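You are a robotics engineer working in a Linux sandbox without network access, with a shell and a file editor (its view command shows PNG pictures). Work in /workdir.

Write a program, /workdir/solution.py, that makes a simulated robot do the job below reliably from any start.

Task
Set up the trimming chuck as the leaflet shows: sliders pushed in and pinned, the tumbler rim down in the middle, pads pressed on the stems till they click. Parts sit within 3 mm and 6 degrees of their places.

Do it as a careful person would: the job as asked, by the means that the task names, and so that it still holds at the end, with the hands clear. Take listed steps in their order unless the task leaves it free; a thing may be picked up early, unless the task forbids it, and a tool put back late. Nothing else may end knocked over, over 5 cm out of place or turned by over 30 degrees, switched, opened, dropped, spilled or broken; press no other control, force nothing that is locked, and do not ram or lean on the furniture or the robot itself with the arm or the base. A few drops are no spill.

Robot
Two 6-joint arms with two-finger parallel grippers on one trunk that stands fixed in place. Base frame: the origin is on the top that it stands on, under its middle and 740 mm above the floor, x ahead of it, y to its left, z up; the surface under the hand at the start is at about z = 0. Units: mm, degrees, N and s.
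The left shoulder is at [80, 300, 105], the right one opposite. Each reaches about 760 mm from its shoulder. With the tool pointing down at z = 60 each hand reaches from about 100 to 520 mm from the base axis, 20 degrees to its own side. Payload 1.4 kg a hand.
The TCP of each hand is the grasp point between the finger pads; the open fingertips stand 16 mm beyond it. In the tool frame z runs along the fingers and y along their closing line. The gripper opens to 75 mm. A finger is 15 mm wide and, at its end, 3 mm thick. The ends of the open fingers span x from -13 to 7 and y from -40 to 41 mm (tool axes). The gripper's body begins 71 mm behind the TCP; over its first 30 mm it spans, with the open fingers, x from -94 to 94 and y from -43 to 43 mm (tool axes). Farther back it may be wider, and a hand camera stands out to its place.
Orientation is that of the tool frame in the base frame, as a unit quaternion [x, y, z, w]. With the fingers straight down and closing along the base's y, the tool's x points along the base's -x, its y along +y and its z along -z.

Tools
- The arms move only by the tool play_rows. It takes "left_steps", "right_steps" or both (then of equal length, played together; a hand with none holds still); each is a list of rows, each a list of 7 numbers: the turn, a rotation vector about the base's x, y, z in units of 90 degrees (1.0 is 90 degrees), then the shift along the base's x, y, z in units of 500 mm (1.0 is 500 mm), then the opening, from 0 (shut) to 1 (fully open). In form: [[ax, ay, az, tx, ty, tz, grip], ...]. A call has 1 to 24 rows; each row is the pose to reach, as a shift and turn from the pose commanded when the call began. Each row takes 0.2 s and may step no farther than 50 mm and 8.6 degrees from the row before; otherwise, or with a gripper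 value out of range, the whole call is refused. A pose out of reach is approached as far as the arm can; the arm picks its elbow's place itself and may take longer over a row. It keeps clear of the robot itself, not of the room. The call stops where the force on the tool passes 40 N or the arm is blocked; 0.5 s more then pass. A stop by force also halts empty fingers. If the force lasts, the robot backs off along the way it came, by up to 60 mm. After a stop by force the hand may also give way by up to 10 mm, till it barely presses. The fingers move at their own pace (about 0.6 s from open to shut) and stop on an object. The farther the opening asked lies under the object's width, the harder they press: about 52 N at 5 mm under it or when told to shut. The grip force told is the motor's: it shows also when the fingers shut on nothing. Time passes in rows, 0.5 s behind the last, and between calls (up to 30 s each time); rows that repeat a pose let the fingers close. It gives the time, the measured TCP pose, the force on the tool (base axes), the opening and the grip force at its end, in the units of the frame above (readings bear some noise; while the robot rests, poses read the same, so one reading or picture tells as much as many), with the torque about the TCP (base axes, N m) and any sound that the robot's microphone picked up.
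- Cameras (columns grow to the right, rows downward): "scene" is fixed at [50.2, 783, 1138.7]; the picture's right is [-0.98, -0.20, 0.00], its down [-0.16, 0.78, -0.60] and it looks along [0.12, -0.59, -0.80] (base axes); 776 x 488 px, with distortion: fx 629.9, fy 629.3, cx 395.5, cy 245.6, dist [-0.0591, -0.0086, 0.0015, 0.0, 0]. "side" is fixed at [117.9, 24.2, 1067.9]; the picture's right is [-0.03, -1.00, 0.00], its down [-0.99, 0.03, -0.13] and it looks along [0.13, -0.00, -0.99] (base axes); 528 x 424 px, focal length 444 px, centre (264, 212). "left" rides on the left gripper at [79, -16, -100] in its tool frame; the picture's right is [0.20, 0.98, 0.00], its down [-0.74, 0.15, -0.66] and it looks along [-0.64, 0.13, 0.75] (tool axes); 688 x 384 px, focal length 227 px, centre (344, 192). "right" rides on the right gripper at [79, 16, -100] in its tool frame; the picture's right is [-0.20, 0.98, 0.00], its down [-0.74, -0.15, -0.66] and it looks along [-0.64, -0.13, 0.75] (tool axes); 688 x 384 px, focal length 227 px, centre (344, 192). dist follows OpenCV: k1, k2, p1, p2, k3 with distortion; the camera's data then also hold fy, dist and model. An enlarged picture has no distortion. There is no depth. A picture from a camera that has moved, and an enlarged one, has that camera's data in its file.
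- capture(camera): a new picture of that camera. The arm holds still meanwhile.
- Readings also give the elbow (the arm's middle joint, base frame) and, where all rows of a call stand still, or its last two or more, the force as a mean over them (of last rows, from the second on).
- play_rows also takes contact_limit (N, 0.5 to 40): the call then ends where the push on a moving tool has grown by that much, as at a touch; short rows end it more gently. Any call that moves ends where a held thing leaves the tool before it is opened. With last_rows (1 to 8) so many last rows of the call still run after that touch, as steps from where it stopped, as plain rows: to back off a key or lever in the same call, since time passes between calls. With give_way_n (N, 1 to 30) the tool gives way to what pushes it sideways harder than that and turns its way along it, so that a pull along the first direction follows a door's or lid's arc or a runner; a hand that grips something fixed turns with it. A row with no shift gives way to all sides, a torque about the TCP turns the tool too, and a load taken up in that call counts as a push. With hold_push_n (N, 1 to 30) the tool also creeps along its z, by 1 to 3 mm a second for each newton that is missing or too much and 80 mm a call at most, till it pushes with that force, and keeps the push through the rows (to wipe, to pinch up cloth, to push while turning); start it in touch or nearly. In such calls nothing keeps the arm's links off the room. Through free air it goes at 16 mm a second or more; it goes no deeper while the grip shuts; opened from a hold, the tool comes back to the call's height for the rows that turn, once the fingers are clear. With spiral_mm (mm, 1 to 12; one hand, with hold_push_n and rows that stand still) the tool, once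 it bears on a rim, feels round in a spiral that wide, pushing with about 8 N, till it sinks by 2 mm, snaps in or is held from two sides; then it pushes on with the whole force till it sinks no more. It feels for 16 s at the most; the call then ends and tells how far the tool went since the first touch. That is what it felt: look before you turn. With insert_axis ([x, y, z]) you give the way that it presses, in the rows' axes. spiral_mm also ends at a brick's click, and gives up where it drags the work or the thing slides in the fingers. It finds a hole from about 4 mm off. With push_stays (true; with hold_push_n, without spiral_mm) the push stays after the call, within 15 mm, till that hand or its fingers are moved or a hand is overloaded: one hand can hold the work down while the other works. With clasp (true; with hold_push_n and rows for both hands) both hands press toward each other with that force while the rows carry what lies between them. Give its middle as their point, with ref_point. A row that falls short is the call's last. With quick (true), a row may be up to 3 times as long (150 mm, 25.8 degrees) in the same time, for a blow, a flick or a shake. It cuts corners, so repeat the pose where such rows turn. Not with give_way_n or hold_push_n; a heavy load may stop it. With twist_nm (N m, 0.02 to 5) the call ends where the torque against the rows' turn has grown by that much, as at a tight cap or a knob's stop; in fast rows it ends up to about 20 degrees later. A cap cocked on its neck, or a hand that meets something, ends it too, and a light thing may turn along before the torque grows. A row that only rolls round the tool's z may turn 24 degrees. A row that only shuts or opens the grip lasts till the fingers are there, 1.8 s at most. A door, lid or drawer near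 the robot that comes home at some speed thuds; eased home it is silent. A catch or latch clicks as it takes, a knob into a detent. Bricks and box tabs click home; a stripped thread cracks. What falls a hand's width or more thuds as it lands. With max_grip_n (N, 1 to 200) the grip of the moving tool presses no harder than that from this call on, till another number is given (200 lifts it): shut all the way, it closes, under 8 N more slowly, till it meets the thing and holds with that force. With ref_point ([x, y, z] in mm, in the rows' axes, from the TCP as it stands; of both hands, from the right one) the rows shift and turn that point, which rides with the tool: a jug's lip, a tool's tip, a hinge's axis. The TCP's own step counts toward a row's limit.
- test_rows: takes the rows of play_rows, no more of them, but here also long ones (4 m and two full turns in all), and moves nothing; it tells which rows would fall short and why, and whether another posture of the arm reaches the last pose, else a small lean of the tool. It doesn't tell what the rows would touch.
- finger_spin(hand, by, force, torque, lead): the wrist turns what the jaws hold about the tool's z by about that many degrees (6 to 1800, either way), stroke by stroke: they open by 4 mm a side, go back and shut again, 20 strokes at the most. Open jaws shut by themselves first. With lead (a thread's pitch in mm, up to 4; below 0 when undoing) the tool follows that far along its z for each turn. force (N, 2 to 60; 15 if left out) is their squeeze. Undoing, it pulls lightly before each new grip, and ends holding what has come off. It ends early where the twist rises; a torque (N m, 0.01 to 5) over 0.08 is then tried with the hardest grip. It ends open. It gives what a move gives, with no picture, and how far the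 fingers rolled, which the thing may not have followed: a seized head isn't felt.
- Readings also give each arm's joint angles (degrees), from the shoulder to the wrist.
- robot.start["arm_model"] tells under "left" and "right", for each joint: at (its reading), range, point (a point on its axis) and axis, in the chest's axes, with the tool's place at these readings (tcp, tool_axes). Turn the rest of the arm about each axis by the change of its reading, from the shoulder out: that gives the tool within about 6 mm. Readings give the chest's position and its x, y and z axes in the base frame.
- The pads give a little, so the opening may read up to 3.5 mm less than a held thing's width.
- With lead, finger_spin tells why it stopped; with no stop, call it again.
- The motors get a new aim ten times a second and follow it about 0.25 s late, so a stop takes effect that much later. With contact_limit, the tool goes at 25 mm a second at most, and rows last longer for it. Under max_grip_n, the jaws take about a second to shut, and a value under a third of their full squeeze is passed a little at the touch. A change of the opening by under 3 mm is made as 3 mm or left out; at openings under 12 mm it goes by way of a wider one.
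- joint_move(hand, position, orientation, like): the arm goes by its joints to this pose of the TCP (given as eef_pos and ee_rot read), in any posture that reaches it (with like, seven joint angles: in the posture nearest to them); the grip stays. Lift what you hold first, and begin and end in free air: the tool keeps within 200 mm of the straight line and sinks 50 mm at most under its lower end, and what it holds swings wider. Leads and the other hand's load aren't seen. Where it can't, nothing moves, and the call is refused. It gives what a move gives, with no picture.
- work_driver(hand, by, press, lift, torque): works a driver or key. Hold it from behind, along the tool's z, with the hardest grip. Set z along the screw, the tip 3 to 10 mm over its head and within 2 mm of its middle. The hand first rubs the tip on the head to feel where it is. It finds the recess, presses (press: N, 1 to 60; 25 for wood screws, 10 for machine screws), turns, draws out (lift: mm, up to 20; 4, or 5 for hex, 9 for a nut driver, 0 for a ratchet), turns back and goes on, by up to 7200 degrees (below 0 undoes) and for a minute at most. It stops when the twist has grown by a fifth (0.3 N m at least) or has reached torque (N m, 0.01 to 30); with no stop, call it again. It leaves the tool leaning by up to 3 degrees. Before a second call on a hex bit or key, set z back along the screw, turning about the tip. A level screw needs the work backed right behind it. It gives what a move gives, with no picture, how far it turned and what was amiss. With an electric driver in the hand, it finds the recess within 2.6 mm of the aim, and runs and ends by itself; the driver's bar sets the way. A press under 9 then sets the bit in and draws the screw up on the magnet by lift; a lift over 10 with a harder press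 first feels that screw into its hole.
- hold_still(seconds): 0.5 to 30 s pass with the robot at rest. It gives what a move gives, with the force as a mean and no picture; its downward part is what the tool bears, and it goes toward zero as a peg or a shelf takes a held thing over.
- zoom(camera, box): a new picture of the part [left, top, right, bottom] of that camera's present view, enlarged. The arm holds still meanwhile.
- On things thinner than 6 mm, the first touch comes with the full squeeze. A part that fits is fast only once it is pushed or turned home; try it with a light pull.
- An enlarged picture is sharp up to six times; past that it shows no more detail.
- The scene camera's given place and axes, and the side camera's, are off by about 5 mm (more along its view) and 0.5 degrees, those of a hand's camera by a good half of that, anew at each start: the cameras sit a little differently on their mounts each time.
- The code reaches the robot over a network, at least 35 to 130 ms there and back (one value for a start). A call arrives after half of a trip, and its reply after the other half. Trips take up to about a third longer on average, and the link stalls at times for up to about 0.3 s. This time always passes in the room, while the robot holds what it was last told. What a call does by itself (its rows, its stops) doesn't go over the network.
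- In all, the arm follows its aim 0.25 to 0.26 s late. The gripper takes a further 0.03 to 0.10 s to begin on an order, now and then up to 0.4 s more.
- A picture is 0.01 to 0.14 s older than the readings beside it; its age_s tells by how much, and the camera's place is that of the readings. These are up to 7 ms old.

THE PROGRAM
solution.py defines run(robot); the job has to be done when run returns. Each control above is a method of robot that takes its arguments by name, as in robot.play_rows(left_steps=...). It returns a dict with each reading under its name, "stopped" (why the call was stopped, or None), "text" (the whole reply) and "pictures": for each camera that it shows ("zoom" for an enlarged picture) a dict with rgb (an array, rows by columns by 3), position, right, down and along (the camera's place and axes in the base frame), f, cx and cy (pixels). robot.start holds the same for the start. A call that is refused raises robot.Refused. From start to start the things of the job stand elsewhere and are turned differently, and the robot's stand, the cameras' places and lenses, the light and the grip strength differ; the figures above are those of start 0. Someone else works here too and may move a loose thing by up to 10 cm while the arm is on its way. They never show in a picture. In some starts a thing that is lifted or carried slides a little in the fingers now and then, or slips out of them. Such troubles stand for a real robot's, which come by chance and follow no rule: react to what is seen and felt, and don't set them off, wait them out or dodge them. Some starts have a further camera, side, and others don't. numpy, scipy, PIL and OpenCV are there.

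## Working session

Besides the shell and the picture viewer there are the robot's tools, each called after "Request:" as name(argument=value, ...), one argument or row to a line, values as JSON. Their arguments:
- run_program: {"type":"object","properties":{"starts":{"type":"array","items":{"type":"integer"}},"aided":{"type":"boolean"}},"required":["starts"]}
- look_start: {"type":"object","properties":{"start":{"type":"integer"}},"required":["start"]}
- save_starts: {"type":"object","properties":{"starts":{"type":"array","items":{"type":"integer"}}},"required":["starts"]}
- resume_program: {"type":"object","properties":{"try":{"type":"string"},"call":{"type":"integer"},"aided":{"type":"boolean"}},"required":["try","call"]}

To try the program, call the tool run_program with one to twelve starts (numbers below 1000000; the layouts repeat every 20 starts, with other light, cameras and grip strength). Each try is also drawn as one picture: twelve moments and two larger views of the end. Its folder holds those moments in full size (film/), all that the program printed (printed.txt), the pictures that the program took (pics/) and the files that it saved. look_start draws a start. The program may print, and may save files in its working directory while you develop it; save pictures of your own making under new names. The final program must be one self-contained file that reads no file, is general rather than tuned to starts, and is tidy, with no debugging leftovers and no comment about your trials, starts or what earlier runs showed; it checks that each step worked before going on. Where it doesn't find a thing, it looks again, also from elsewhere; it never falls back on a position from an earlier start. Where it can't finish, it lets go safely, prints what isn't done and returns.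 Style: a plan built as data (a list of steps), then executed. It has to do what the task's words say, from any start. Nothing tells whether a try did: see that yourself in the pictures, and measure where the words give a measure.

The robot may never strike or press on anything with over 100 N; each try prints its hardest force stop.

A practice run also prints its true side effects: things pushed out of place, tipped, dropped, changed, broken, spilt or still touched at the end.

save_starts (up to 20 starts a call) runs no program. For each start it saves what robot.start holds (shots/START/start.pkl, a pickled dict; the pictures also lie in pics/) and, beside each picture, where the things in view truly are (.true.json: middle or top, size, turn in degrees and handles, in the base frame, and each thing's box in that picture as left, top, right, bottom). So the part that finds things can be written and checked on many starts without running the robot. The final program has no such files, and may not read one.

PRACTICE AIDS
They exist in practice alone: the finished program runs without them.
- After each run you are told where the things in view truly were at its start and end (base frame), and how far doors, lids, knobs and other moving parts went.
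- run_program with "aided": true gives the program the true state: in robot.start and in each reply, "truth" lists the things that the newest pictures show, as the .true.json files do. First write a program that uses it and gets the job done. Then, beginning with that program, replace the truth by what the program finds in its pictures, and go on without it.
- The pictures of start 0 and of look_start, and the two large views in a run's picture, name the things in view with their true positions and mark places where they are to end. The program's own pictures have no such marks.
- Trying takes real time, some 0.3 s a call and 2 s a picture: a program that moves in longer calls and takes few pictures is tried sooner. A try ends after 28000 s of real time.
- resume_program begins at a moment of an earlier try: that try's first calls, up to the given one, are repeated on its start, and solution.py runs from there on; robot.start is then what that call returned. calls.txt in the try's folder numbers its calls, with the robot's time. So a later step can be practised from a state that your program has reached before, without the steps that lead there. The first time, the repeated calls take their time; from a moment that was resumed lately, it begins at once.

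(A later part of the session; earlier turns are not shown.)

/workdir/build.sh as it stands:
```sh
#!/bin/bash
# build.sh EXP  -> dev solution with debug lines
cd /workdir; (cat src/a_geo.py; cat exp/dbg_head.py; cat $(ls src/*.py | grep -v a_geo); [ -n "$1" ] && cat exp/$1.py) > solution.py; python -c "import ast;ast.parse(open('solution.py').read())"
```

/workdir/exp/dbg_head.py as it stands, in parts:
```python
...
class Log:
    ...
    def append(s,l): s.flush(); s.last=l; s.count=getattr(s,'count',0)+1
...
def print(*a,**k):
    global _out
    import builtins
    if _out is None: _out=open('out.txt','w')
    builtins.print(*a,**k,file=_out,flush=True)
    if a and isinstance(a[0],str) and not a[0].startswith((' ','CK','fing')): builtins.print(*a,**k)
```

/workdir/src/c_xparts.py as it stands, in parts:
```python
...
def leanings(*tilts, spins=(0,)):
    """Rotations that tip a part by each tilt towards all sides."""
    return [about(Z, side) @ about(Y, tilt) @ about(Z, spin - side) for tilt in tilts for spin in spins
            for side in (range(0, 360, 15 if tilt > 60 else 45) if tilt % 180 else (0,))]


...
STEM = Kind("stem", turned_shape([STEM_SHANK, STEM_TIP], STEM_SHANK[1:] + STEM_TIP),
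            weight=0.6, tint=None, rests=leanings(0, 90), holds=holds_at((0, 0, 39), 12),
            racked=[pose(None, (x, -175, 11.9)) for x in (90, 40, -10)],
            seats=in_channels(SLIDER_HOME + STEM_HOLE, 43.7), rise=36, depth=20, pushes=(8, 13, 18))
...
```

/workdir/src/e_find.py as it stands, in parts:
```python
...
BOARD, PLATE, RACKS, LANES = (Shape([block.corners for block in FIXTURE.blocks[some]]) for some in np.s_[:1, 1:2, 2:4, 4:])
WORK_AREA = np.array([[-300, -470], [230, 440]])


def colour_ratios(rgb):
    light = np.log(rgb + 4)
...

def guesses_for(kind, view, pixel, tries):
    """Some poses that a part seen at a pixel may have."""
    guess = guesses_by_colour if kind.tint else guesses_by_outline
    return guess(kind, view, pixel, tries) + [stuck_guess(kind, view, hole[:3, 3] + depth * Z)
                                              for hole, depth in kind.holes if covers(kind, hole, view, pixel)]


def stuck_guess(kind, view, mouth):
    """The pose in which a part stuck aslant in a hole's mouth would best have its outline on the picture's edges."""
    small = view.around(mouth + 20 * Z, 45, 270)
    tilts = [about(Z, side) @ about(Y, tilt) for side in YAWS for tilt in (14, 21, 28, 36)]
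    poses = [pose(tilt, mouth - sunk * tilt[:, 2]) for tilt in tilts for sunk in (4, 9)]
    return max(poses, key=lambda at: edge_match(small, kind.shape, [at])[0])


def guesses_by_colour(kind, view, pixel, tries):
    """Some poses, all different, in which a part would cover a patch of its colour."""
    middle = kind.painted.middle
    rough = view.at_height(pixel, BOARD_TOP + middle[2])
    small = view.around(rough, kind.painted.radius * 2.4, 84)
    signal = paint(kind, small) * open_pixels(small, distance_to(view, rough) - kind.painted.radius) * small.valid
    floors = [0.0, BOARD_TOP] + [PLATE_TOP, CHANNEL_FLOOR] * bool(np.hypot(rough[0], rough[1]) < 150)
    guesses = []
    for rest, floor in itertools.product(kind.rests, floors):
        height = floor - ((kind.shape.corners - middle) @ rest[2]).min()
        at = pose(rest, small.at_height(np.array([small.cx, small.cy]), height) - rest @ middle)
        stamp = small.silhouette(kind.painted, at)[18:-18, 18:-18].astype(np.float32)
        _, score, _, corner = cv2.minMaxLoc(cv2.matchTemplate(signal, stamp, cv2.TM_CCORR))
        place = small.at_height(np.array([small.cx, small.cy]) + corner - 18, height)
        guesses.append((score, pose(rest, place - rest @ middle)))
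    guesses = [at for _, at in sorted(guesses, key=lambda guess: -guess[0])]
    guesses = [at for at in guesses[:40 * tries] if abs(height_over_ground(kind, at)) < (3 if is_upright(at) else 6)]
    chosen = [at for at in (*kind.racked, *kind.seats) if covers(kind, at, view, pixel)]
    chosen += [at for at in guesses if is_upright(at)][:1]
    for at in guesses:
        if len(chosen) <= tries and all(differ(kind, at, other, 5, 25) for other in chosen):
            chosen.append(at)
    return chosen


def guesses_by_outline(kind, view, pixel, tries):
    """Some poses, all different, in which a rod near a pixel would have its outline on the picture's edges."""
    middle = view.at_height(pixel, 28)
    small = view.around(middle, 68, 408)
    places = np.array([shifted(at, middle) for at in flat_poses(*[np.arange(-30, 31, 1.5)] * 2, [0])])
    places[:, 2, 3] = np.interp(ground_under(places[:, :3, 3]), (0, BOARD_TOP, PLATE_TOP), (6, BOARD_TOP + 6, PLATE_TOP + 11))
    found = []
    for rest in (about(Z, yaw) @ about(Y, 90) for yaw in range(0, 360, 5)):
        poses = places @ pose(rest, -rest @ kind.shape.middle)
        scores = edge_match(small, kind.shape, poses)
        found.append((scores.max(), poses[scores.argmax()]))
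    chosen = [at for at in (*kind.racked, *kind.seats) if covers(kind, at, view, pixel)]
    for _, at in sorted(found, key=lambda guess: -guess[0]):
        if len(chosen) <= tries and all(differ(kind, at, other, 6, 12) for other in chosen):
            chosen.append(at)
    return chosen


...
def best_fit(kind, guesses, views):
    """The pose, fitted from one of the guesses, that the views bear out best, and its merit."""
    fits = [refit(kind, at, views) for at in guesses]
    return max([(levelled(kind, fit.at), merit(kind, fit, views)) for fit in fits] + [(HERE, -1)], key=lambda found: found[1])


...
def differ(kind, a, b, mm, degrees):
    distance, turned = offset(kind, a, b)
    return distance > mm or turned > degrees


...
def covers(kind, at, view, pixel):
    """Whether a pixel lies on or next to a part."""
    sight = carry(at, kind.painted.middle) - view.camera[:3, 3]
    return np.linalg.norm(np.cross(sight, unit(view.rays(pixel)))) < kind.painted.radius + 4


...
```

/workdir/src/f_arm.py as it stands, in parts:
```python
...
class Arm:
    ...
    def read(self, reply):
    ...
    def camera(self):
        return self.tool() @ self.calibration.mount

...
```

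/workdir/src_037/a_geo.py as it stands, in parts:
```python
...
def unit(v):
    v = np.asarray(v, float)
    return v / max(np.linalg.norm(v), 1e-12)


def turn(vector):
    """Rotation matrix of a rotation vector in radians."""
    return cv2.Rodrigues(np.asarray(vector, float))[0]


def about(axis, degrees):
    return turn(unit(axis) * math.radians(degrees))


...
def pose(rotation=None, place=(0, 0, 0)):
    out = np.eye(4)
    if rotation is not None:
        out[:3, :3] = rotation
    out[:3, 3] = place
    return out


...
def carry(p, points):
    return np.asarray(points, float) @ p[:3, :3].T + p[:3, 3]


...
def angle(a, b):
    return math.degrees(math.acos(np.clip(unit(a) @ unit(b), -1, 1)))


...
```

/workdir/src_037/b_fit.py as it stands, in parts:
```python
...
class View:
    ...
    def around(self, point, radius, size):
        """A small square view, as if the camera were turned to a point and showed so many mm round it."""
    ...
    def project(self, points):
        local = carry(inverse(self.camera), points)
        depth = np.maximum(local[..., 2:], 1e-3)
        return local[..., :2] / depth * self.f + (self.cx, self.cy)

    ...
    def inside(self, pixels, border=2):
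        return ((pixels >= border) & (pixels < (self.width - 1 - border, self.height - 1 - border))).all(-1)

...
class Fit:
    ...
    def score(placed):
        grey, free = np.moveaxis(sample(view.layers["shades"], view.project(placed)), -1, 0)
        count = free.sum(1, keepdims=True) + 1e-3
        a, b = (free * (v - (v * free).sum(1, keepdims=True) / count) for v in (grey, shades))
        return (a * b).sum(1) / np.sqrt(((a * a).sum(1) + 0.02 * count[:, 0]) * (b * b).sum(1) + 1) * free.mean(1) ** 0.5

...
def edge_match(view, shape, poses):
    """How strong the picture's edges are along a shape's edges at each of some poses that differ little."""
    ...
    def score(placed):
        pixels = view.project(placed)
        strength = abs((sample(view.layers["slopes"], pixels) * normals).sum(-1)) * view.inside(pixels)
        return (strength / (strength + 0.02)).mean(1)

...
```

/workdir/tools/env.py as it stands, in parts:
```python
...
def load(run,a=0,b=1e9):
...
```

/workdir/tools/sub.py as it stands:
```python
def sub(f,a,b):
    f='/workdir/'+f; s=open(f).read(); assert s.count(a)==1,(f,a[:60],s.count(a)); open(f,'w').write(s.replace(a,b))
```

```bash
cd /workdir && python - <<'EOF'
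exec(open('/workdir/tools/sub.py').read())
s=open('src/e_find.py').read()
a=s.index('def guesses_for'); b=s.index('def guesses_by_colour')
s=s[:a]+'''def guesses_for(kind, view, pixel, tries):
    """Some poses that a part seen at a pixel may have: loose, in its places, or stuck aslant in a hole's mouth."""
    guesses = (guesses_by_colour if kind.tint else guesses_by_outline)(kind, view, pixel, tries)
    for hole, depth in kind.holes:
        if covers(kind, hole, view, pixel):
            mouth = hole[:3, 3] + depth * Z
            groups = [pose(rest, mouth) @ WOBBLES for rest in leanings(15, 30)]
            guesses += best_outlines(kind, view.around(mouth + 20 * Z, 45, 270), groups)[:2]
    return guesses


def best_outlines(kind, view, groups):
    """Out of each group of like poses, the one that has a part's outline best on the picture's edges; the best first."""
    scores = [edge_match(view, kind.shape, poses) for poses in groups]
    return [groups[k][scores[k].argmax()] for k in np.argsort([-score.max() for score in scores])]


'''+s[b:]
open('src/e_find.py','w').write(s)
sub('src/e_find.py','''    small = view.around(middle, 68, 408)
''','')
sub('src/e_find.py','''    found = []
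    for rest in (about(Z, yaw) @ about(Y, 90) for yaw in range(0, 360, 5)):
        poses = places @ pose(rest, -rest @ kind.shape.middle)
        scores = edge_match(small, kind.shape, poses)
        found.append((scores.max(), poses[scores.argmax()]))
''','''    groups = [places @ pose(about(Z, yaw) @ about(Y, 90)) @ pose(None, -kind.shape.middle) for yaw in range(0, 360, 5)]
''')
sub('src/e_find.py','''    for _, at in sorted(found, key=lambda guess: -guess[0]):
        if len(chosen) <= tries and all(differ(kind, at, other, 6, 12)''','''    for at in best_outlines(kind, view.around(middle, 68, 408), groups):
        if len(chosen) <= tries and all(differ(kind, at, other, 6, 12)''')
sub('src/e_find.py','''WORK_AREA = np.array([[-300, -470], [230, 440]])
''','''WORK_AREA = np.array([[-300, -470], [230, 440]])
WOBBLES = np.array([pose(turn(np.radians([x, y, 0]))) @ pose(None, -sunk * Z) for sunk in (7, 4, 10)
                    for x, y in itertools.product(sorted(range(-12, 13, 2), key=abs), repeat=2)])
''')
EOF
cat > tools/stk.py <<'EOF'
exec(open('/workdir/tools/env.py').read())
lg=[l for l in load('040_start0',310,700) if l['what']=='spot']
tgt=np.array([83,-182,46.])
for l in lg:
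    v=l['views'][0]
    px=v.project(l['place'])
    if np.linalg.norm(np.cross(tgt-v.camera[:3,3],unit(l['place']-v.camera[:3,3])))<45:
        t=time.time(); g=guesses_for(STEM,v,px,6); at,sc=best_fit(STEM,g,[v])
        print(l['n'],carry(at,STEM.shape.middle).round(1),'tilt %.0f merit %.2f'%(angle(at[:3,2],Z),sc),'inside',v.inside(v.project(np.array([[90,-175,26],[74,-191,73.]]))),'%.1fs'%(time.time()-t))
EOF
python tools/stk.py
```

```text
312 [  82.9 -182.1   45.2] tilt 23 merit 0.96 inside [ True  True] 2.2s
317 [  83.2 -181.8   45.5] tilt 23 merit 0.91 inside [ True  True] 2.2s
324 [  83.2 -181.6   45.8] tilt 24 merit 0.97 inside [ True  True] 2.0s
332 [  81.6 -180.7   48.1] tilt 23 merit 0.86 inside [ True  True] 2.0s
333 [  81.9 -180.9   47.9] tilt 23 merit 0.92 inside [ True  True] 2.0s
346 [  81.  -181.6   45.9] tilt 23 merit 0.94 inside [ True  True] 2.3s
354 [  83.3 -181.6   45.5] tilt 23 merit 0.96 inside [ True  True] 2.1s
362 [  82.8 -181.9   44.9] tilt 23 merit 0.90 inside [ True  True] 2.1s
373 [  83.2 -181.7   45.6] tilt 23 merit 0.96 inside [ True  True] 2.2s
376 [  74.7 -174.4   46.7] tilt 39 merit 0.50 inside [ True False] 2.2s
388 [  81.5 -182.8   47.6] tilt 23 merit 0.99 inside [ True  True] 2.3s
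394 [  81.6 -181.2   47.1] tilt 23 merit 0.97 inside [ True  True] 2.1s
409 [  83.8 -180.8   44.9] tilt 23 merit 0.94 inside [ True  True] 1.8s
410 [  83.7 -180.9   44.8] tilt 23 merit 0.93 inside [ True  True] 1.8s
411 [  83.5 -181.    44.8] tilt 23 merit 0.94 inside [ True  True] 1.7s
415 [  82.5 -181.3   46.1] tilt 23 merit 0.94 inside [ True  True] 1.9s
423 [  84.1 -181.5   45.4] tilt 23 merit 0.94 inside [ True  True] 1.8s
434 [  83.2 -180.3   46.4] tilt 23 merit 0.96 inside [ True  True] 1.9s
443 [  83.7 -181.2   45.1] tilt 23 merit 0.93 inside [ True  True] 1.9s
447 [  81.4 -180.8   47.1] tilt 23 merit 0.91 inside [ True False] 1.9s
457 [  81.7 -179.1   49.3] tilt 20 merit 0.88 inside [ True False] 2.1s
485 [  81.8 -179.6   45.8] tilt 25 merit 0.87 inside [ True  True] 2.5s
504 [ 106.5 -161.7   16.3] tilt 95 merit 0.12 inside [False False] 1.9s
619 [  81.5 -182.5   47.5] tilt 23 merit 0.97 inside [ True  True] 2.3s
625 [  83.  -181.7   45.4] tilt 23 merit 0.94 inside [ True  True] 2.3s
629 [  81.8 -181.4   47.9] tilt 23 merit 0.89 inside [ True  True] 2.2s
639 [  83.1 -181.6   45.4] tilt 23 merit 0.94 inside [ True  True] 2.2s
642 [  83.  -181.5   45.9] tilt 23 merit 0.89 inside [ True  True] 2.2s
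655 [  82.8 -181.8   45.7] tilt 23 merit 0.97 inside [ True  True] 2.3s
658 [  81.6 -181.2   47. ] tilt 23 merit 0.95 inside [ True  True] 1.9s
670 [  80.7 -179.3   49.1] tilt 22 merit 0.70 inside [ True False] 1.8s
685 [  83.3 -181.3   45.3] tilt 23 merit 0.93 inside [ True  True] 1.9s
```

```bash
cd /workdir && echo '{"seed":2,"n":{"slider":0,"pin":3,"stem":3,"tumbler":0,"pad":0},"height":[18,45],"open":6}' > drop.json; ./build.sh slip
```

```text
(no output)
```

Request:
run_program(
  starts=[0,3,6,12,17,25],
)

```text
start 0: the program ran to its end; ended at 1138 s after 703 calls; force stops 0; side effects: none; picture: runs/041_start0/film.png
truly, at the start (base frame, mm): jaw slider middle [448.0, 225.0, 26.0], turned 0.0 degrees; locking pin middle [445.0, 315.0, 30.0], turned -90.0 degrees; jaw stem middle [445.0, -125.0, 42.0], turned -90.0 degrees; jaw slider middle [373.0, 228.0, 26.0], turned 76.0 degrees; locking pin middle [390.0, 315.0, 30.0], turned -90.0 degrees; jaw stem middle [395.0, -125.0, 42.0], turned -90.0 degrees; jaw slider middle [301.0, 224.0, 26.0], turned 36.0 degrees; locking pin middle [335.0, 315.0, 30.0], turned -90.0 degrees; jaw stem middle [345.0, -125.0, 42.0], turned -90.0 degrees; upturned tumbler middle [170.0, -149.0, 43.0], turned 125.0 degrees; jaw pad middle [475.0, -270.0, 17.0], turned 10.0 degrees; jaw pad middle [442.0, -187.0, 22.0], turned 79.0 degrees; jaw pad middle [257.0, -178.0, 22.0], turned -103.0 degrees; chuck plate middle [355.0, 50.0, 28.0], turned -90.0 degrees; chuck board middle [355.0, 50.0, 14.0], turned -90.0 degrees; chuck leaflet middle [629.0, 72.0, 133.0], turned -85.0 degrees
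truly, at the end (base frame, mm): jaw slider middle [415.0, 50.0, 50.0], turned 0.0 degrees; locking pin middle [429.0, 50.0, 46.0], turned -111.0 degrees; jaw stem middle [334.0, 85.0, 74.0], turned -60.0 degrees; jaw slider middle [325.0, 101.0, 50.0], turned 120.0 degrees; locking pin middle [318.0, -14.0, 46.0], turned -165.0 degrees; jaw stem middle [334.0, 15.0, 74.0], turned -93.0 degrees; jaw slider middle [326.0, -1.0, 50.0], turned -120.0 degrees; locking pin middle [318.0, 114.0, 46.0], turned -137.0 degrees; jaw stem middle [397.0, 50.0, 74.0], turned 110.0 degrees; upturned tumbler middle [355.0, 51.0, 71.0], turned 112.0 degrees; jaw pad middle [334.0, 85.0, 102.0], turned -138.0 degrees; jaw pad middle [334.0, 15.0, 102.0], turned 83.0 degrees; jaw pad middle [397.0, 50.0, 102.0], turned -45.0 degrees; orange t-shirt middle [364.0, 632.0, 32.0], its own corners (two of the hem, then the upper outer ends) [[359.0, 711.0, 1.0], [369.0, 639.0, 1.0], [266.0, 582.0, 1.0], [441.0, 687.0, 1.0]], the middle of its top edge [342.0, 548.0, 5.0], 21% lying open; chuck plate middle [355.0, 50.0, 28.0], turned -90.0 degrees; chuck board middle [355.0, 50.0, 14.0], turned -90.0 degrees
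DROP pin [-20.48 266.23  41.45]
Trouble with 'pin slider 1': the left arm was stopped: the thing left the tool
The pin has slipped out of the left hand.
DROP pin [ 91.82 265.78  58.67]
Trouble with 'pin slider 1': the left arm was stopped: the thing left the tool
The pin has slipped out of the left hand.
DROP pin [-20.63 266.28  47.04]
Trouble with 'pin slider 1': the left arm was stopped: the thing left the tool
The pin has slipped out of the left hand.
Trouble with 'pin slider 3': the pin didn't go in
DROP stem [  -9.97 -174.93   57.39]
Trouble with 'set stem 1 in its slider': the right arm was stopped: the thing left the tool
The stem has slipped out of the right hand.
DROP stem [  40.4  -174.7    68.34]
Trouble with 'set stem 1 in its slider': the right arm was stopped: the thing left the tool
The stem has slipped out of the right hand.
DROP stem [ -10.02 -170.41   82.99]
Trouble with 'set stem 1 in its slider': the left arm was stopped: the thing left the tool
The stem has slipped out of the left hand.
Trouble with 'set the tumbler rim down in the middle': the right arm was stopped: out of reach
The chuck is set up.

start 3: the program ran to its end; ended at 1567 s after 830 calls; force stops 0; side effects: none; picture: runs/041_start3/film.png
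truly, at the start (base frame, mm): jaw slider middle [448.0, 325.0, 26.0], turned 0.0 degrees; locking pin middle [445.0, 415.0, 30.0], turned -90.0 degrees; jaw stem middle [445.0, -25.0, 42.0], turned -90.0 degrees; jaw slider middle [360.0, 325.0, 26.0], turned 0.0 degrees; locking pin middle [390.0, 415.0, 30.0], turned -90.0 degrees; jaw stem middle [395.0, -25.0, 42.0], turned -90.0 degrees; jaw slider middle [185.0, 0.0, 14.0], turned -91.0 degrees; locking pin middle [335.0, 415.0, 30.0], turned -90.0 degrees; jaw stem middle [345.0, -25.0, 42.0], turned -90.0 degrees; upturned tumbler middle [260.0, -40.0, 55.0], turned -90.0 degrees; jaw pad middle [516.0, -110.0, 17.0], turned -95.0 degrees; jaw pad middle [421.0, -180.0, 17.0], turned -178.0 degrees; jaw pad middle [314.0, -105.0, 22.0], turned 90.0 degrees; chuck plate middle [355.0, 150.0, 28.0], turned -90.0 degrees; chuck board middle [355.0, 150.0, 14.0], turned -90.0 degrees; chuck leaflet middle [625.0, 180.0, 133.0], turned -90.0 degrees
truly, at the end (base frame, mm): jaw slider middle [326.0, 99.0, 50.0], turned -120.0 degrees; locking pin middle [429.0, 150.0, 46.0], turned -140.0 degrees; jaw stem middle [335.0, 186.0, 74.0], turned -64.0 degrees; jaw slider middle [414.0, 150.0, 50.0], turned 0.0 degrees; locking pin middle [319.0, 86.0, 46.0], turned -159.0 degrees; jaw stem middle [335.0, 115.0, 74.0], turned -2.0 degrees; jaw slider middle [326.0, 201.0, 50.0], turned 120.0 degrees; locking pin middle [318.0, 214.0, 46.0], turned 9.0 degrees; jaw stem middle [396.0, 151.0, 74.0], turned -33.0 degrees; upturned tumbler middle [356.0, 151.0, 71.0], turned -39.0 degrees; jaw pad middle [335.0, 186.0, 102.0], turned -46.0 degrees; jaw pad middle [335.0, 115.0, 102.0], turned -44.0 degrees;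 jaw pad middle [396.0, 151.0, 102.0], turned 63.0 degrees; chuck plate middle [355.0, 150.0, 28.0], turned -90.0 degrees; chuck board middle [355.0, 150.0, 14.0], turned -90.0 degrees; orange t-shirt middle [364.0, 732.0, 32.0], its own corners (two of the hem, then the upper outer ends) [[359.0, 811.0, 1.0], [369.0, 739.0, 1.0], [266.0, 682.0, 1.0], [441.0, 787.0, 1.0]], the middle of its top edge [342.0, 648.0, 5.0], 21% lying open
DROP pin [-21.01 264.88  53.05]
Trouble with 'pin slider 1': the left arm was stopped: the thing left the tool
The pin has slipped out of the left hand.
DROP pin [ 91.02 267.41  42.8 ]
Trouble with 'pin slider 1': the left arm was stopped: the thing left the tool
The pin has slipped out of the left hand.
DROP pin [-20.76 264.89  54.51]
Trouble with 'pin slider 1': the left arm was stopped: the thing left the tool
The pin has slipped out of the left hand.
DROP stem [  -7.85 -173.01   68.53]
Trouble with 'set stem 1 in its slider': the left arm was stopped: the thing left the tool
The stem has slipped out of the left hand.
DROP stem [  36.98 -169.87   89.56]
Trouble with 'set stem 1 in its slider': the left arm was stopped: the thing left the tool
The stem has slipped out of the left hand.
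DROP stem [  89.79 -171.8    71.17]
Trouble with 'set stem 1 in its slider': the right arm was stopped: the thing left the tool
The stem has slipped out of the right hand.
Trouble with 'set stem 2 in its slider': no hand can bring a stem to its place
The chuck is set up.

start 6: the program ran to its end; ended at 927 s after 353 calls; force stops 0; side effects: chuck plate was pushed out of place; picture: runs/041_start6/film.png
truly, at the start (base frame, mm): jaw slider middle [454.0, 239.0, 26.0], turned -27.0 degrees; locking pin middle [445.0, 315.0, 30.0], turned -90.0 degrees; jaw stem middle [445.0, -125.0, 42.0], turned -90.0 degrees; jaw slider middle [342.0, 224.0, 26.0], turned 115.0 degrees; locking pin middle [390.0, 315.0, 30.0], turned -90.0 degrees; jaw stem middle [395.0, -125.0, 42.0], turned -90.0 degrees; jaw slider middle [181.0, 213.0, 14.0], turned 177.0 degrees; locking pin middle [335.0, 315.0, 30.0], turned -90.0 degrees; jaw stem middle [345.0, -125.0, 42.0], turned -90.0 degrees; upturned tumbler middle [237.0, -114.0, 55.0], turned 5.0 degrees; jaw pad middle [506.0, -244.0, 17.0], turned -80.0 degrees; jaw pad middle [445.0, -269.0, 17.0], turned 132.0 degrees; jaw pad middle [196.0, -194.0, 17.0], turned 91.0 degrees; chuck plate middle [355.0, 50.0, 28.0], turned -90.0 degrees; chuck board middle [355.0, 50.0, 14.0], turned -90.0 degrees; chuck leaflet middle [618.0, 74.0, 133.0], turned -89.0 degrees
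truly, at the end (base frame, mm): jaw slider middle [262.0, 266.0, 26.0], turned 0.0 degrees; locking pin middle [445.0, 315.0, 30.0], turned -90.0 degrees; jaw stem middle [445.0, -125.0, 42.0], turned -90.0 degrees; jaw slider middle [277.0, 48.0, 53.0], turned 62.0 degrees; locking pin middle [390.0, 315.0, 30.0], turned -90.0 degrees; jaw stem middle [395.0, -125.0, 42.0], turned -90.0 degrees; jaw slider middle [181.0, 213.0, 14.0], turned 177.0 degrees; locking pin middle [335.0, 315.0, 30.0], turned -90.0 degrees; jaw stem middle [345.0, -125.0, 42.0], turned -90.0 degrees; upturned tumbler middle [223.0, -175.0, 55.0], turned 27.0 degrees; jaw pad middle [506.0, -244.0, 17.0], turned -80.0 degrees; jaw pad middle [445.0, -269.0, 17.0], turned 132.0 degrees; jaw pad middle [188.0, -226.0, 17.0], turned -99.0 degrees; chuck board middle [355.0, 50.0, 14.0], turned -90.0 degrees; chuck plate middle [225.0, -26.0, 28.0], turned -151.0 degrees
Trouble with 'push slider 2 in': the slider didn't go in
Trouble with 'push slider 2 in': the fingers didn't close on the slider
Not done: push slider 2 in; push slider 3 in; pin slider 1; pin slider 2; pin slider 3; set stem 1 in its slider; set stem 2 in its slider; set stem 3 in its slider; set the tumbler rim down in the middle; press pad 1 on till it clicks; press pad 2 on till it clicks; press pad 3 on till it clicks; check the chuck

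start 12: the program ran to its end; ended at 943 s after 574 calls; force stops 0; side effects: none; picture: runs/041_start12/film.png
truly, at the start (base frame, mm): jaw slider middle [488.0, 232.0, 26.0], turned -140.0 degrees; locking pin middle [445.0, 315.0, 30.0], turned -90.0 degrees; jaw stem middle [445.0, -125.0, 42.0], turned -90.0 degrees; jaw slider middle [373.0, 265.0, 26.0], turned 147.0 degrees; locking pin middle [390.0, 315.0, 30.0], turned -90.0 degrees; jaw stem middle [395.0, -125.0, 42.0], turned -90.0 degrees; jaw slider middle [192.0, 89.0, 19.0], turned 101.0 degrees; locking pin middle [335.0, 315.0, 30.0], turned -90.0 degrees; jaw stem middle [345.0, -125.0, 42.0], turned -90.0 degrees; upturned tumbler middle [168.0, -154.0, 43.0], turned 149.0 degrees; jaw pad middle [450.0, -205.0, 22.0], turned 90.0 degrees; jaw pad middle [508.0, -217.0, 16.0], turned -36.0 degrees; jaw pad middle [314.0, -205.0, 22.0], turned 90.0 degrees; chuck plate middle [355.0, 50.0, 28.0], turned -90.0 degrees; chuck board middle [355.0, 50.0, 14.0], turned -90.0 degrees; chuck leaflet middle [635.0, 61.0, 133.0], turned -91.0 degrees
truly, at the end (base frame, mm): jaw slider middle [325.0, -1.0, 50.0], turned -120.0 degrees; locking pin middle [429.0, 50.0, 46.0], turned -90.0 degrees; jaw stem middle [334.0, 15.0, 74.0], turned -60.0 degrees; jaw slider middle [414.0, 50.0, 50.0], turned 0.0 degrees; locking pin middle [318.0, -14.0, 46.0], turned 90.0 degrees; jaw stem middle [396.0, 50.0, 74.0], turned -90.0 degrees; jaw slider middle [326.0, 101.0, 50.0], turned 119.0 degrees; locking pin middle [318.0, 114.0, 46.0], turned -57.0 degrees; jaw stem middle [334.0, 85.0, 74.0], turned 87.0 degrees; upturned tumbler middle [354.0, 51.0, 71.0], turned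 165.0 degrees; jaw pad middle [334.0, 15.0, 102.0], turned 145.0 degrees; jaw pad middle [396.0, 50.0, 102.0], turned -33.0 degrees; jaw pad middle [334.0, 85.0, 102.0], turned 105.0 degrees; orange t-shirt middle [364.0, 632.0, 32.0], its own corners (two of the hem, then the upper outer ends) [[359.0, 711.0, 1.0], [369.0, 639.0, 1.0], [266.0, 582.0, 1.0], [441.0, 687.0, 1.0]], the middle of its top edge [342.0, 548.0, 5.0], 21% lying open; chuck plate middle [355.0, 50.0, 28.0], turned -90.0 degrees; chuck board middle [355.0, 50.0, 14.0], turned -90.0 degrees
DROP pin [-21.03 266.42  59.14]
Trouble with 'pin slider 1': the left arm was stopped: the thing left the tool
The pin has slipped out of the left hand.
DROP pin [-25.09 263.58  88.52]
Trouble with 'pin slider 1': the left arm was stopped: the thing left the tool
The pin has slipped out of the left hand.
DROP pin [ 35.15 264.8   59.37]
Trouble with 'pin slider 1': the left arm was stopped: the thing left the tool
The pin has slipped out of the left hand.
DROP stem [ -11.28 -173.3    62.31]
Trouble with 'set stem 1 in its slider': the right arm was stopped: the thing left the tool
The stem has slipped out of the right hand.
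DROP stem [  40.87 -176.57   71.96]
Trouble with 'set stem 1 in its slider': the right arm was stopped: the thing left the tool
The stem has slipped out of the right hand.
DROP stem [ -13.54 -171.7    93.85]
Trouble with 'set stem 1 in its slider': the left arm was stopped: the thing left the tool
The stem has slipped out of the left hand.
The chuck is set up.

start 17: the program ran to its end; ended at 1360 s after 680 calls; force stops 0; side effects: none; picture: runs/041_start17/film.png
truly, at the start (base frame, mm): jaw slider middle [511.0, 134.0, 19.0], turned -90.0 degrees; locking pin middle [500.0, 299.0, 17.0], turned 173.0 degrees; jaw stem middle [445.0, -125.0, 42.0], turned -90.0 degrees; jaw slider middle [349.0, 251.0, 26.0], turned -117.0 degrees; locking pin middle [425.0, 292.0, 29.0], turned -32.0 degrees; jaw stem middle [395.0, -125.0, 42.0], turned -90.0 degrees; jaw slider middle [198.0, 232.0, 21.0], turned -119.0 degrees; locking pin middle [335.0, 315.0, 30.0], turned -90.0 degrees; jaw stem middle [345.0, -125.0, 42.0], turned -90.0 degrees; upturned tumbler middle [182.0, -108.0, 43.0], turned 19.0 degrees; jaw pad middle [464.0, -173.0, 22.0], turned -134.0 degrees; jaw pad middle [479.0, -258.0, 22.0], turned -48.0 degrees; jaw pad middle [263.0, -189.0, 22.0], turned -139.0 degrees; chuck plate middle [355.0, 50.0, 28.0], turned -90.0 degrees; chuck board middle [355.0, 50.0, 14.0], turned -90.0 degrees; chuck leaflet middle [635.0, 50.0, 133.0], turned -90.0 degrees
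truly, at the end (base frame, mm): jaw slider middle [326.0, -1.0, 50.0], turned -120.0 degrees; locking pin middle [429.0, 50.0, 46.0], turned 123.0 degrees; jaw stem middle [445.0, -125.0, 42.0], turned -90.0 degrees; jaw slider middle [325.0, 103.0, 50.0], turned 120.0 degrees; locking pin middle [318.0, -14.0, 46.0], turned -99.0 degrees; jaw stem middle [395.0, -125.0, 42.0], turned -90.0 degrees; jaw slider middle [414.0, 50.0, 50.0], turned -1.0 degrees; locking pin middle [261.0, -99.0, 29.0], turned -167.0 degrees; jaw stem middle [345.0, -125.0, 42.0], turned -90.0 degrees; upturned tumbler middle [182.0, -108.0, 43.0], turned 19.0 degrees; jaw pad middle [464.0, -173.0, 22.0], turned -134.0 degrees; jaw pad middle [479.0, -258.0, 22.0], turned -48.0 degrees; jaw pad middle [263.0, -189.0, 22.0], turned -139.0 degrees; orange t-shirt middle [364.0, 632.0, 32.0], its own corners (two of the hem, then the upper outer ends) [[359.0, 711.0, 1.0], [369.0, 639.0, 1.0], [266.0, 582.0, 1.0], [441.0, 687.0, 1.0]], the middle of its top edge [342.0, 548.0, 5.0], 21% lying open; chuck plate middle [355.0, 50.0, 28.0], turned -90.0 degrees; chuck board middle [355.0, 50.0, 14.0], turned -90.0 degrees
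Trouble with 'push slider 2 in': the left arm was stopped: out of reach
DROP pin [145.58 249.35  31.83]
Trouble with 'pin slider 1': the left arm was stopped: the thing left the tool
The pin has slipped out of the left hand.
DROP pin [145.16 249.17  36.94]
Trouble with 'pin slider 1': the left arm was stopped: the thing left the tool
The pin has slipped out of the left hand.
DROP pin [-24.5  265.02  90.69]
Trouble with 'pin slider 1': the left arm was stopped: the thing left the tool
The pin has slipped out of the left hand.
Not done: pin slider 3; set stem 1 in its slider; set stem 2 in its slider; set stem 3 in its slider; set the tumbler rim down in the middle; press pad 1 on till it clicks; press pad 2 on till it clicks; press pad 3 on till it clicks; check the chuck

start 25: the program ran to its end; ended at 915 s after 573 calls; force stops 0; side effects: none; picture: runs/041_start25/film.png
truly, at the start (base frame, mm): jaw slider middle [441.0, 249.0, 26.0], turned -9.0 degrees; locking pin middle [395.0, 315.0, 30.0], turned -90.0 degrees; jaw stem middle [395.0, -125.0, 42.0], turned -90.0 degrees; jaw slider middle [313.0, 245.0, 26.0], turned 156.0 degrees; locking pin middle [340.0, 315.0, 30.0], turned -90.0 degrees; jaw stem middle [345.0, -125.0, 42.0], turned -90.0 degrees; jaw slider middle [135.0, 238.0, 19.0], turned -129.0 degrees; locking pin middle [285.0, 315.0, 30.0], turned -90.0 degrees; jaw stem middle [295.0, -125.0, 42.0], turned -90.0 degrees; upturned tumbler middle [210.0, -140.0, 55.0], turned -90.0 degrees; jaw pad middle [454.0, -250.0, 17.0], turned 136.0 degrees; jaw pad middle [344.0, -204.0, 22.0], turned 4.0 degrees; jaw pad middle [264.0, -205.0, 22.0], turned 90.0 degrees; chuck plate middle [305.0, 50.0, 28.0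], turned -90.0 degrees; chuck board middle [305.0, 50.0, 14.0], turned -90.0 degrees; chuck leaflet middle [585.0, 36.0, 133.0], turned -89.0 degrees
truly, at the end (base frame, mm): jaw slider middle [364.0, 50.0, 50.0], turned 0.0 degrees; locking pin middle [379.0, 50.0, 46.0], turned -105.0 degrees; jaw stem middle [395.0, -125.0, 42.0], turned -90.0 degrees; jaw slider middle [275.0, 102.0, 50.0], turned 120.0 degrees; locking pin middle [400.0, 572.0, 9.0], turned 67.0 degrees; jaw stem middle [345.0, -125.0, 42.0], turned -90.0 degrees; jaw slider middle [276.0, -1.0, 50.0], turned -121.0 degrees; locking pin middle [268.0, -14.0, 46.0], turned -169.0 degrees; jaw stem middle [295.0, -125.0, 42.0], turned -90.0 degrees; upturned tumbler middle [210.0, -140.0, 55.0], turned -90.0 degrees; jaw pad middle [454.0, -250.0, 17.0], turned 137.0 degrees; jaw pad middle [344.0, -204.0, 22.0], turned 4.0 degrees; jaw pad middle [264.0, -205.0, 22.0], turned 90.0 degrees; orange t-shirt middle [314.0, 632.0, 32.0], its own corners (two of the hem, then the upper outer ends) [[309.0, 711.0, 1.0], [319.0, 639.0, 1.0], [216.0, 582.0, 1.0], [391.0, 687.0, 1.0]], the middle of its top edge [292.0, 548.0, 5.0], 21% lying open; chuck plate middle [305.0, 50.0, 28.0], turned -90.0 degrees; chuck board middle [305.0, 50.0, 14.0], turned -90.0 degrees
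DROP pin [ 28.51 263.14  87.85]
Trouble with 'pin slider 1': the left arm was stopped: the thing left the tool
The pin has slipped out of the left hand.
DROP pin [ 90.48 265.    49.47]
Trouble with 'pin slider 1': the left arm was stopped: the thing left the tool
The pin has slipped out of the left hand.
DROP pin [-20.03 264.69  48.61]
Trouble with 'pin slider 1': the left arm was stopped: the thing left the tool
The pin has slipped out of the left hand.
Trouble with 'pin slider 3': a pin is nowhere to be seen
Trouble with 'pin slider 3': a pin is nowhere to be seen
Not done: pin slider 3; set stem 1 in its slider; set stem 2 in its slider; set stem 3 in its slider; set the tumbler rim down in the middle; press pad 1 on till it clicks; press pad 2 on till it clicks; press pad 3 on till it clicks; check the chuck
```

```bash
cd /workdir; grep -v "^CK" runs/041_start6/out.txt | cut -c1-180 | head -90
```

```text
fingers 0.97 [ 1.64 -0.2  -2.45]
fingers 0.98 [-0.44  1.18  1.55]
   id slider new [-12. 175.  26.] tilt 0 merit 0.81 views 1
   id pin new [-20. 266.  29.] tilt 0 merit 0.77 views 1
   id pin new [ 35. 266.  29.] tilt 0 merit 0.75 views 1
   id pin new [ 91. 265.  29.] tilt 0 merit 0.42 views 1
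   id slider new [ 99. 189.  26.] tilt 0 merit 0.82 views 1
   id slider new [-173.  163.   14.] tilt 0 merit 0.75 views 1
   id tumbler new [-116. -152.   62.] tilt 11 merit 0.69 views 1
   id pin new [ 90. 265.  29.] tilt 0 merit 0.85 views 1
   id pin known [ 35. 265.  29.] tilt 0 merit 0.77 views 2
   id tumbler known [-117. -157.   58.] tilt 9 merit 0.60 views 2
   id pad new [-156. -248.   17.] tilt 86 merit 0.58 views 1
   id tumbler known [-118. -164.   54.] tilt 0 merit 0.77 views 3
  search [  40. -280.   24.] right 200 ['pad']
   id pad new [  91. -318.   16.] tilt 42 merit 0.87 views 1
  search [ 75. 280.  24.] left 150 ['pad']
  search [-135. -245.   24.] right 118 ['pad']
   id pad known [-159. -244.   16.] tilt 90 merit 0.81 views 2
  search [-135.  315.   24.] left 99 ['pad']
  search [-205.  175.   24.] right 72 ['pad']
  search [-240. -315.   24.] left 53 ['pad']
   id pad known [-159. -244.   17.] tilt 90 merit 0.80 views 3
  search [-135. -175.   24.] left 36 ['pad']
  search [ 110. -175.   24.] left 30 ['pad']
   id pad known [  90. -317.   19.] tilt 41 merit 0.78 views 2
   id pad new [ 151. -292.   18.] tilt 142 merit 0.71 views 1
 take slider [-12.39 174.63  26.04] left to 1 cost 2.4 lean 0
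   study slider [-12.24 174.11  25.1 ] tilt 0 merit 0.83 first 0.83 
   study slider [-12.11 174.12  25.31] tilt 0 merit 0.85 first 0.85 
   closed 21.3 55.8 [-1.42  0.   -0.21]
   regard 0.62 290 [-0.37  0.11 -0.3 ] [ 0.03 -0.    0.5 ] trim [-0.39 -0.2   0.04]
 put slider 1 [-29.5  51.1  35.8] tilt 0
     approach [0.83 1.04 0.02] [ 0.45 -1.2   3.11 -3.15 -1.17 -1.66]
   regard 0.62 287 [ 0.06 -0.02 -0.16] [-0.03  0.04  0.12] trim [-0.34 -0.14 -0.06]
     approach [-0.63 -0.31 -0.3 ] [ 0.45 -1.17  3.08 -3.15 -1.17 -1.66]
     approach [-0.22  0.32  0.9 ] [ 0.45 -1.17  3.08 -3.15 -1.17 -1.66]
     slid [ 0.31 -0.78 -0.78]
     press 5.0 N short -1.4 [ 0.72 -1.26 -1.38] [-0.6, 1.3, 4.2] None
     press 8.0 N short -3.7 [-0.88 -4.78  0.83] [-0.7, 2.2, 3.9] None
   regard 0.64 257 [0.02 0.06 0.02] [-0.02  0.41  0.05] trim [ 1.21  1.02 -0.22]
   held at [-0.87 -0.1  -0.73]
   study slider [-28.92  50.51  48.36] tilt 0 merit 0.82 first 0.82 seat 1 True [-0.92 -0.2  -1.44] 0.5
 take slider [ 99.12 189.1   25.8 ] left to 0 cost 2.8 lean 10
   study slider [ 99.57 188.58  25.53] tilt 0 merit 0.81 first 0.81 
   study slider [ 99.9  188.26  25.07] tilt 0 merit 0.84 first 0.84 
   closed 21.2 55.9 [-1.51  0.    0.22]
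   regard 0.71 132 [-2.65 -0.08 -1.41] [-0.17 10.84  0.15] trim [-0.02  0.74 -0.63]
   regard 0.70 131 [0.02 0.01 0.03] [ 0.04 -0.34  0.06] trim [ 0.18  0.85 -0.28]
 put slider 0 [59.   0.  35.8] tilt 0
     approach [-0.01  1.05  0.65] [ 0.45 -1.41  4.2  -4.12 -1.31 -1.66]
   regard 0.69 129 [ 0.07 -0.07 -0.11] [-0.03  0.1  -0.01] trim [-0.94 -1.13 -0.2 ]
     approach [ 0.7  -0.23 -0.84] [ 0.45 -1.35  4.13 -4.1  -1.31 -1.65]
     approach [1.02 0.4  0.59] [ 0.45 -1.35  4.13 -4.1  -1.31 -1.65]
     approach [0.54 0.1  0.1 ] [ 0.45 -1.35  4.13 -4.1  -1.31 -1.65]
     slid [-0.08  0.19  0.8 ]
     press 5.0 N short 0.8 [-0.99 -0.35  0.78] [-0.3, 0.9, 5.5] None
     press 8.0 N short 15.8 [15.81  0.46 -0.54] [5.3, 0.9, 1.2] None
   regard 0.76 142 [1.8  0.28 0.32] [  0.06 -10.72  -0.23] trim [1.1  1.05 0.64]
   held at [21.83 -0.01  4.4 ]
     press 8.0 N short 18.0 [17.96  1.76 -0.66] [6.5, 1.4, 2.9] None
   regard 0.73 121 [ 0.18 -0.02 -0.18] [-0.02 -0.01  0.01] trim [-0.6  -0.61 -0.31]
   held at [21.62  0.21  4.88]
     press 10.0 N short 16.7 [16.73  1.54 -0.84] [7.1, 1.8, -0.8] None
   regard 0.70 134 [-0.1   0.02  0.1 ] [0.02 0.   0.  ] trim [0.56 0.59 0.25]
   held at [21.79  0.58  5.26]
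     press 12.0 N short 16.6 [16.62  2.45 -0.97] [8.6, 1.3, 0.5] None
   regard 0.72 139 [-0.04  0.01  0.06] [ 0.05 -0.03  0.01] trim [ 0.31 -0.69 -0.18]
   held at [21.95  0.9   5.67]
Trouble with 'push slider 2 in': the slider didn't go in
   regard 0.50 78 [-4.37 -0.11  1.86] [  0.23 -10.41  -0.28] trim [0. 0. 0.]
   id slider new [ 5. -1. 42.] tilt 0 merit 0.42 views 1
   regard 0.74 178 [ 3.48 -0.15  1.2 ] [ -0.42 -11.85  -0.57] trim [0. 0. 0.]
   id slider new [21.  2. 55.] tilt 19 merit 0.68 views 1
   cannot bring 2 1 1.3857882755926871
   regard 0.81 204 [-0.34  0.02  0.52] [-0.15 -0.02 -0.04] trim [0. 0. 0.]
   id slider known [19. -1. 49.] tilt 0 merit 0.81 views 2
 put slider None [-95. 215.  12.] tilt 0
     press 1.5 N short -0.7 [ 1.51  0.33 -0.75] [-0.2, 0.2, -0.8] None
   study slider [-93.7  216.49  25.17] tilt 0 merit 0.83 first 0.83 
 take slider [18.7  -0.55 48.77] right to 0 cost 4.1 lean 20
   id slider known [18.  0. 49.] tilt 0 merit 0.68 views 3
   id slider known [16. -0. 50.] tilt 0 merit 0.65 views 3
   study slider [16.01 -0.49 49.55] tilt 0 merit 0.65 first 0.64 
   id slider known [17. -0. 49.] tilt 1 merit 0.62 views 3
   id slider known [19.  0. 47.] tilt 0 merit 0.62 views 3
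   study slider [18.58  0.13 47.05] tilt 0 merit 0.62 first 0.66 
     approach [-1.35  1.04  0.86] [ 0.38 -1.43  4.33 -4.06 -1.29 -1.58]
     approach [-0.1  -0.07  0.23] [ 0.38 -1.43  4.33 -4.06 -1.29 -1.58]
   closed 21.3 55.9 [-0.04  0.    0.25]
```

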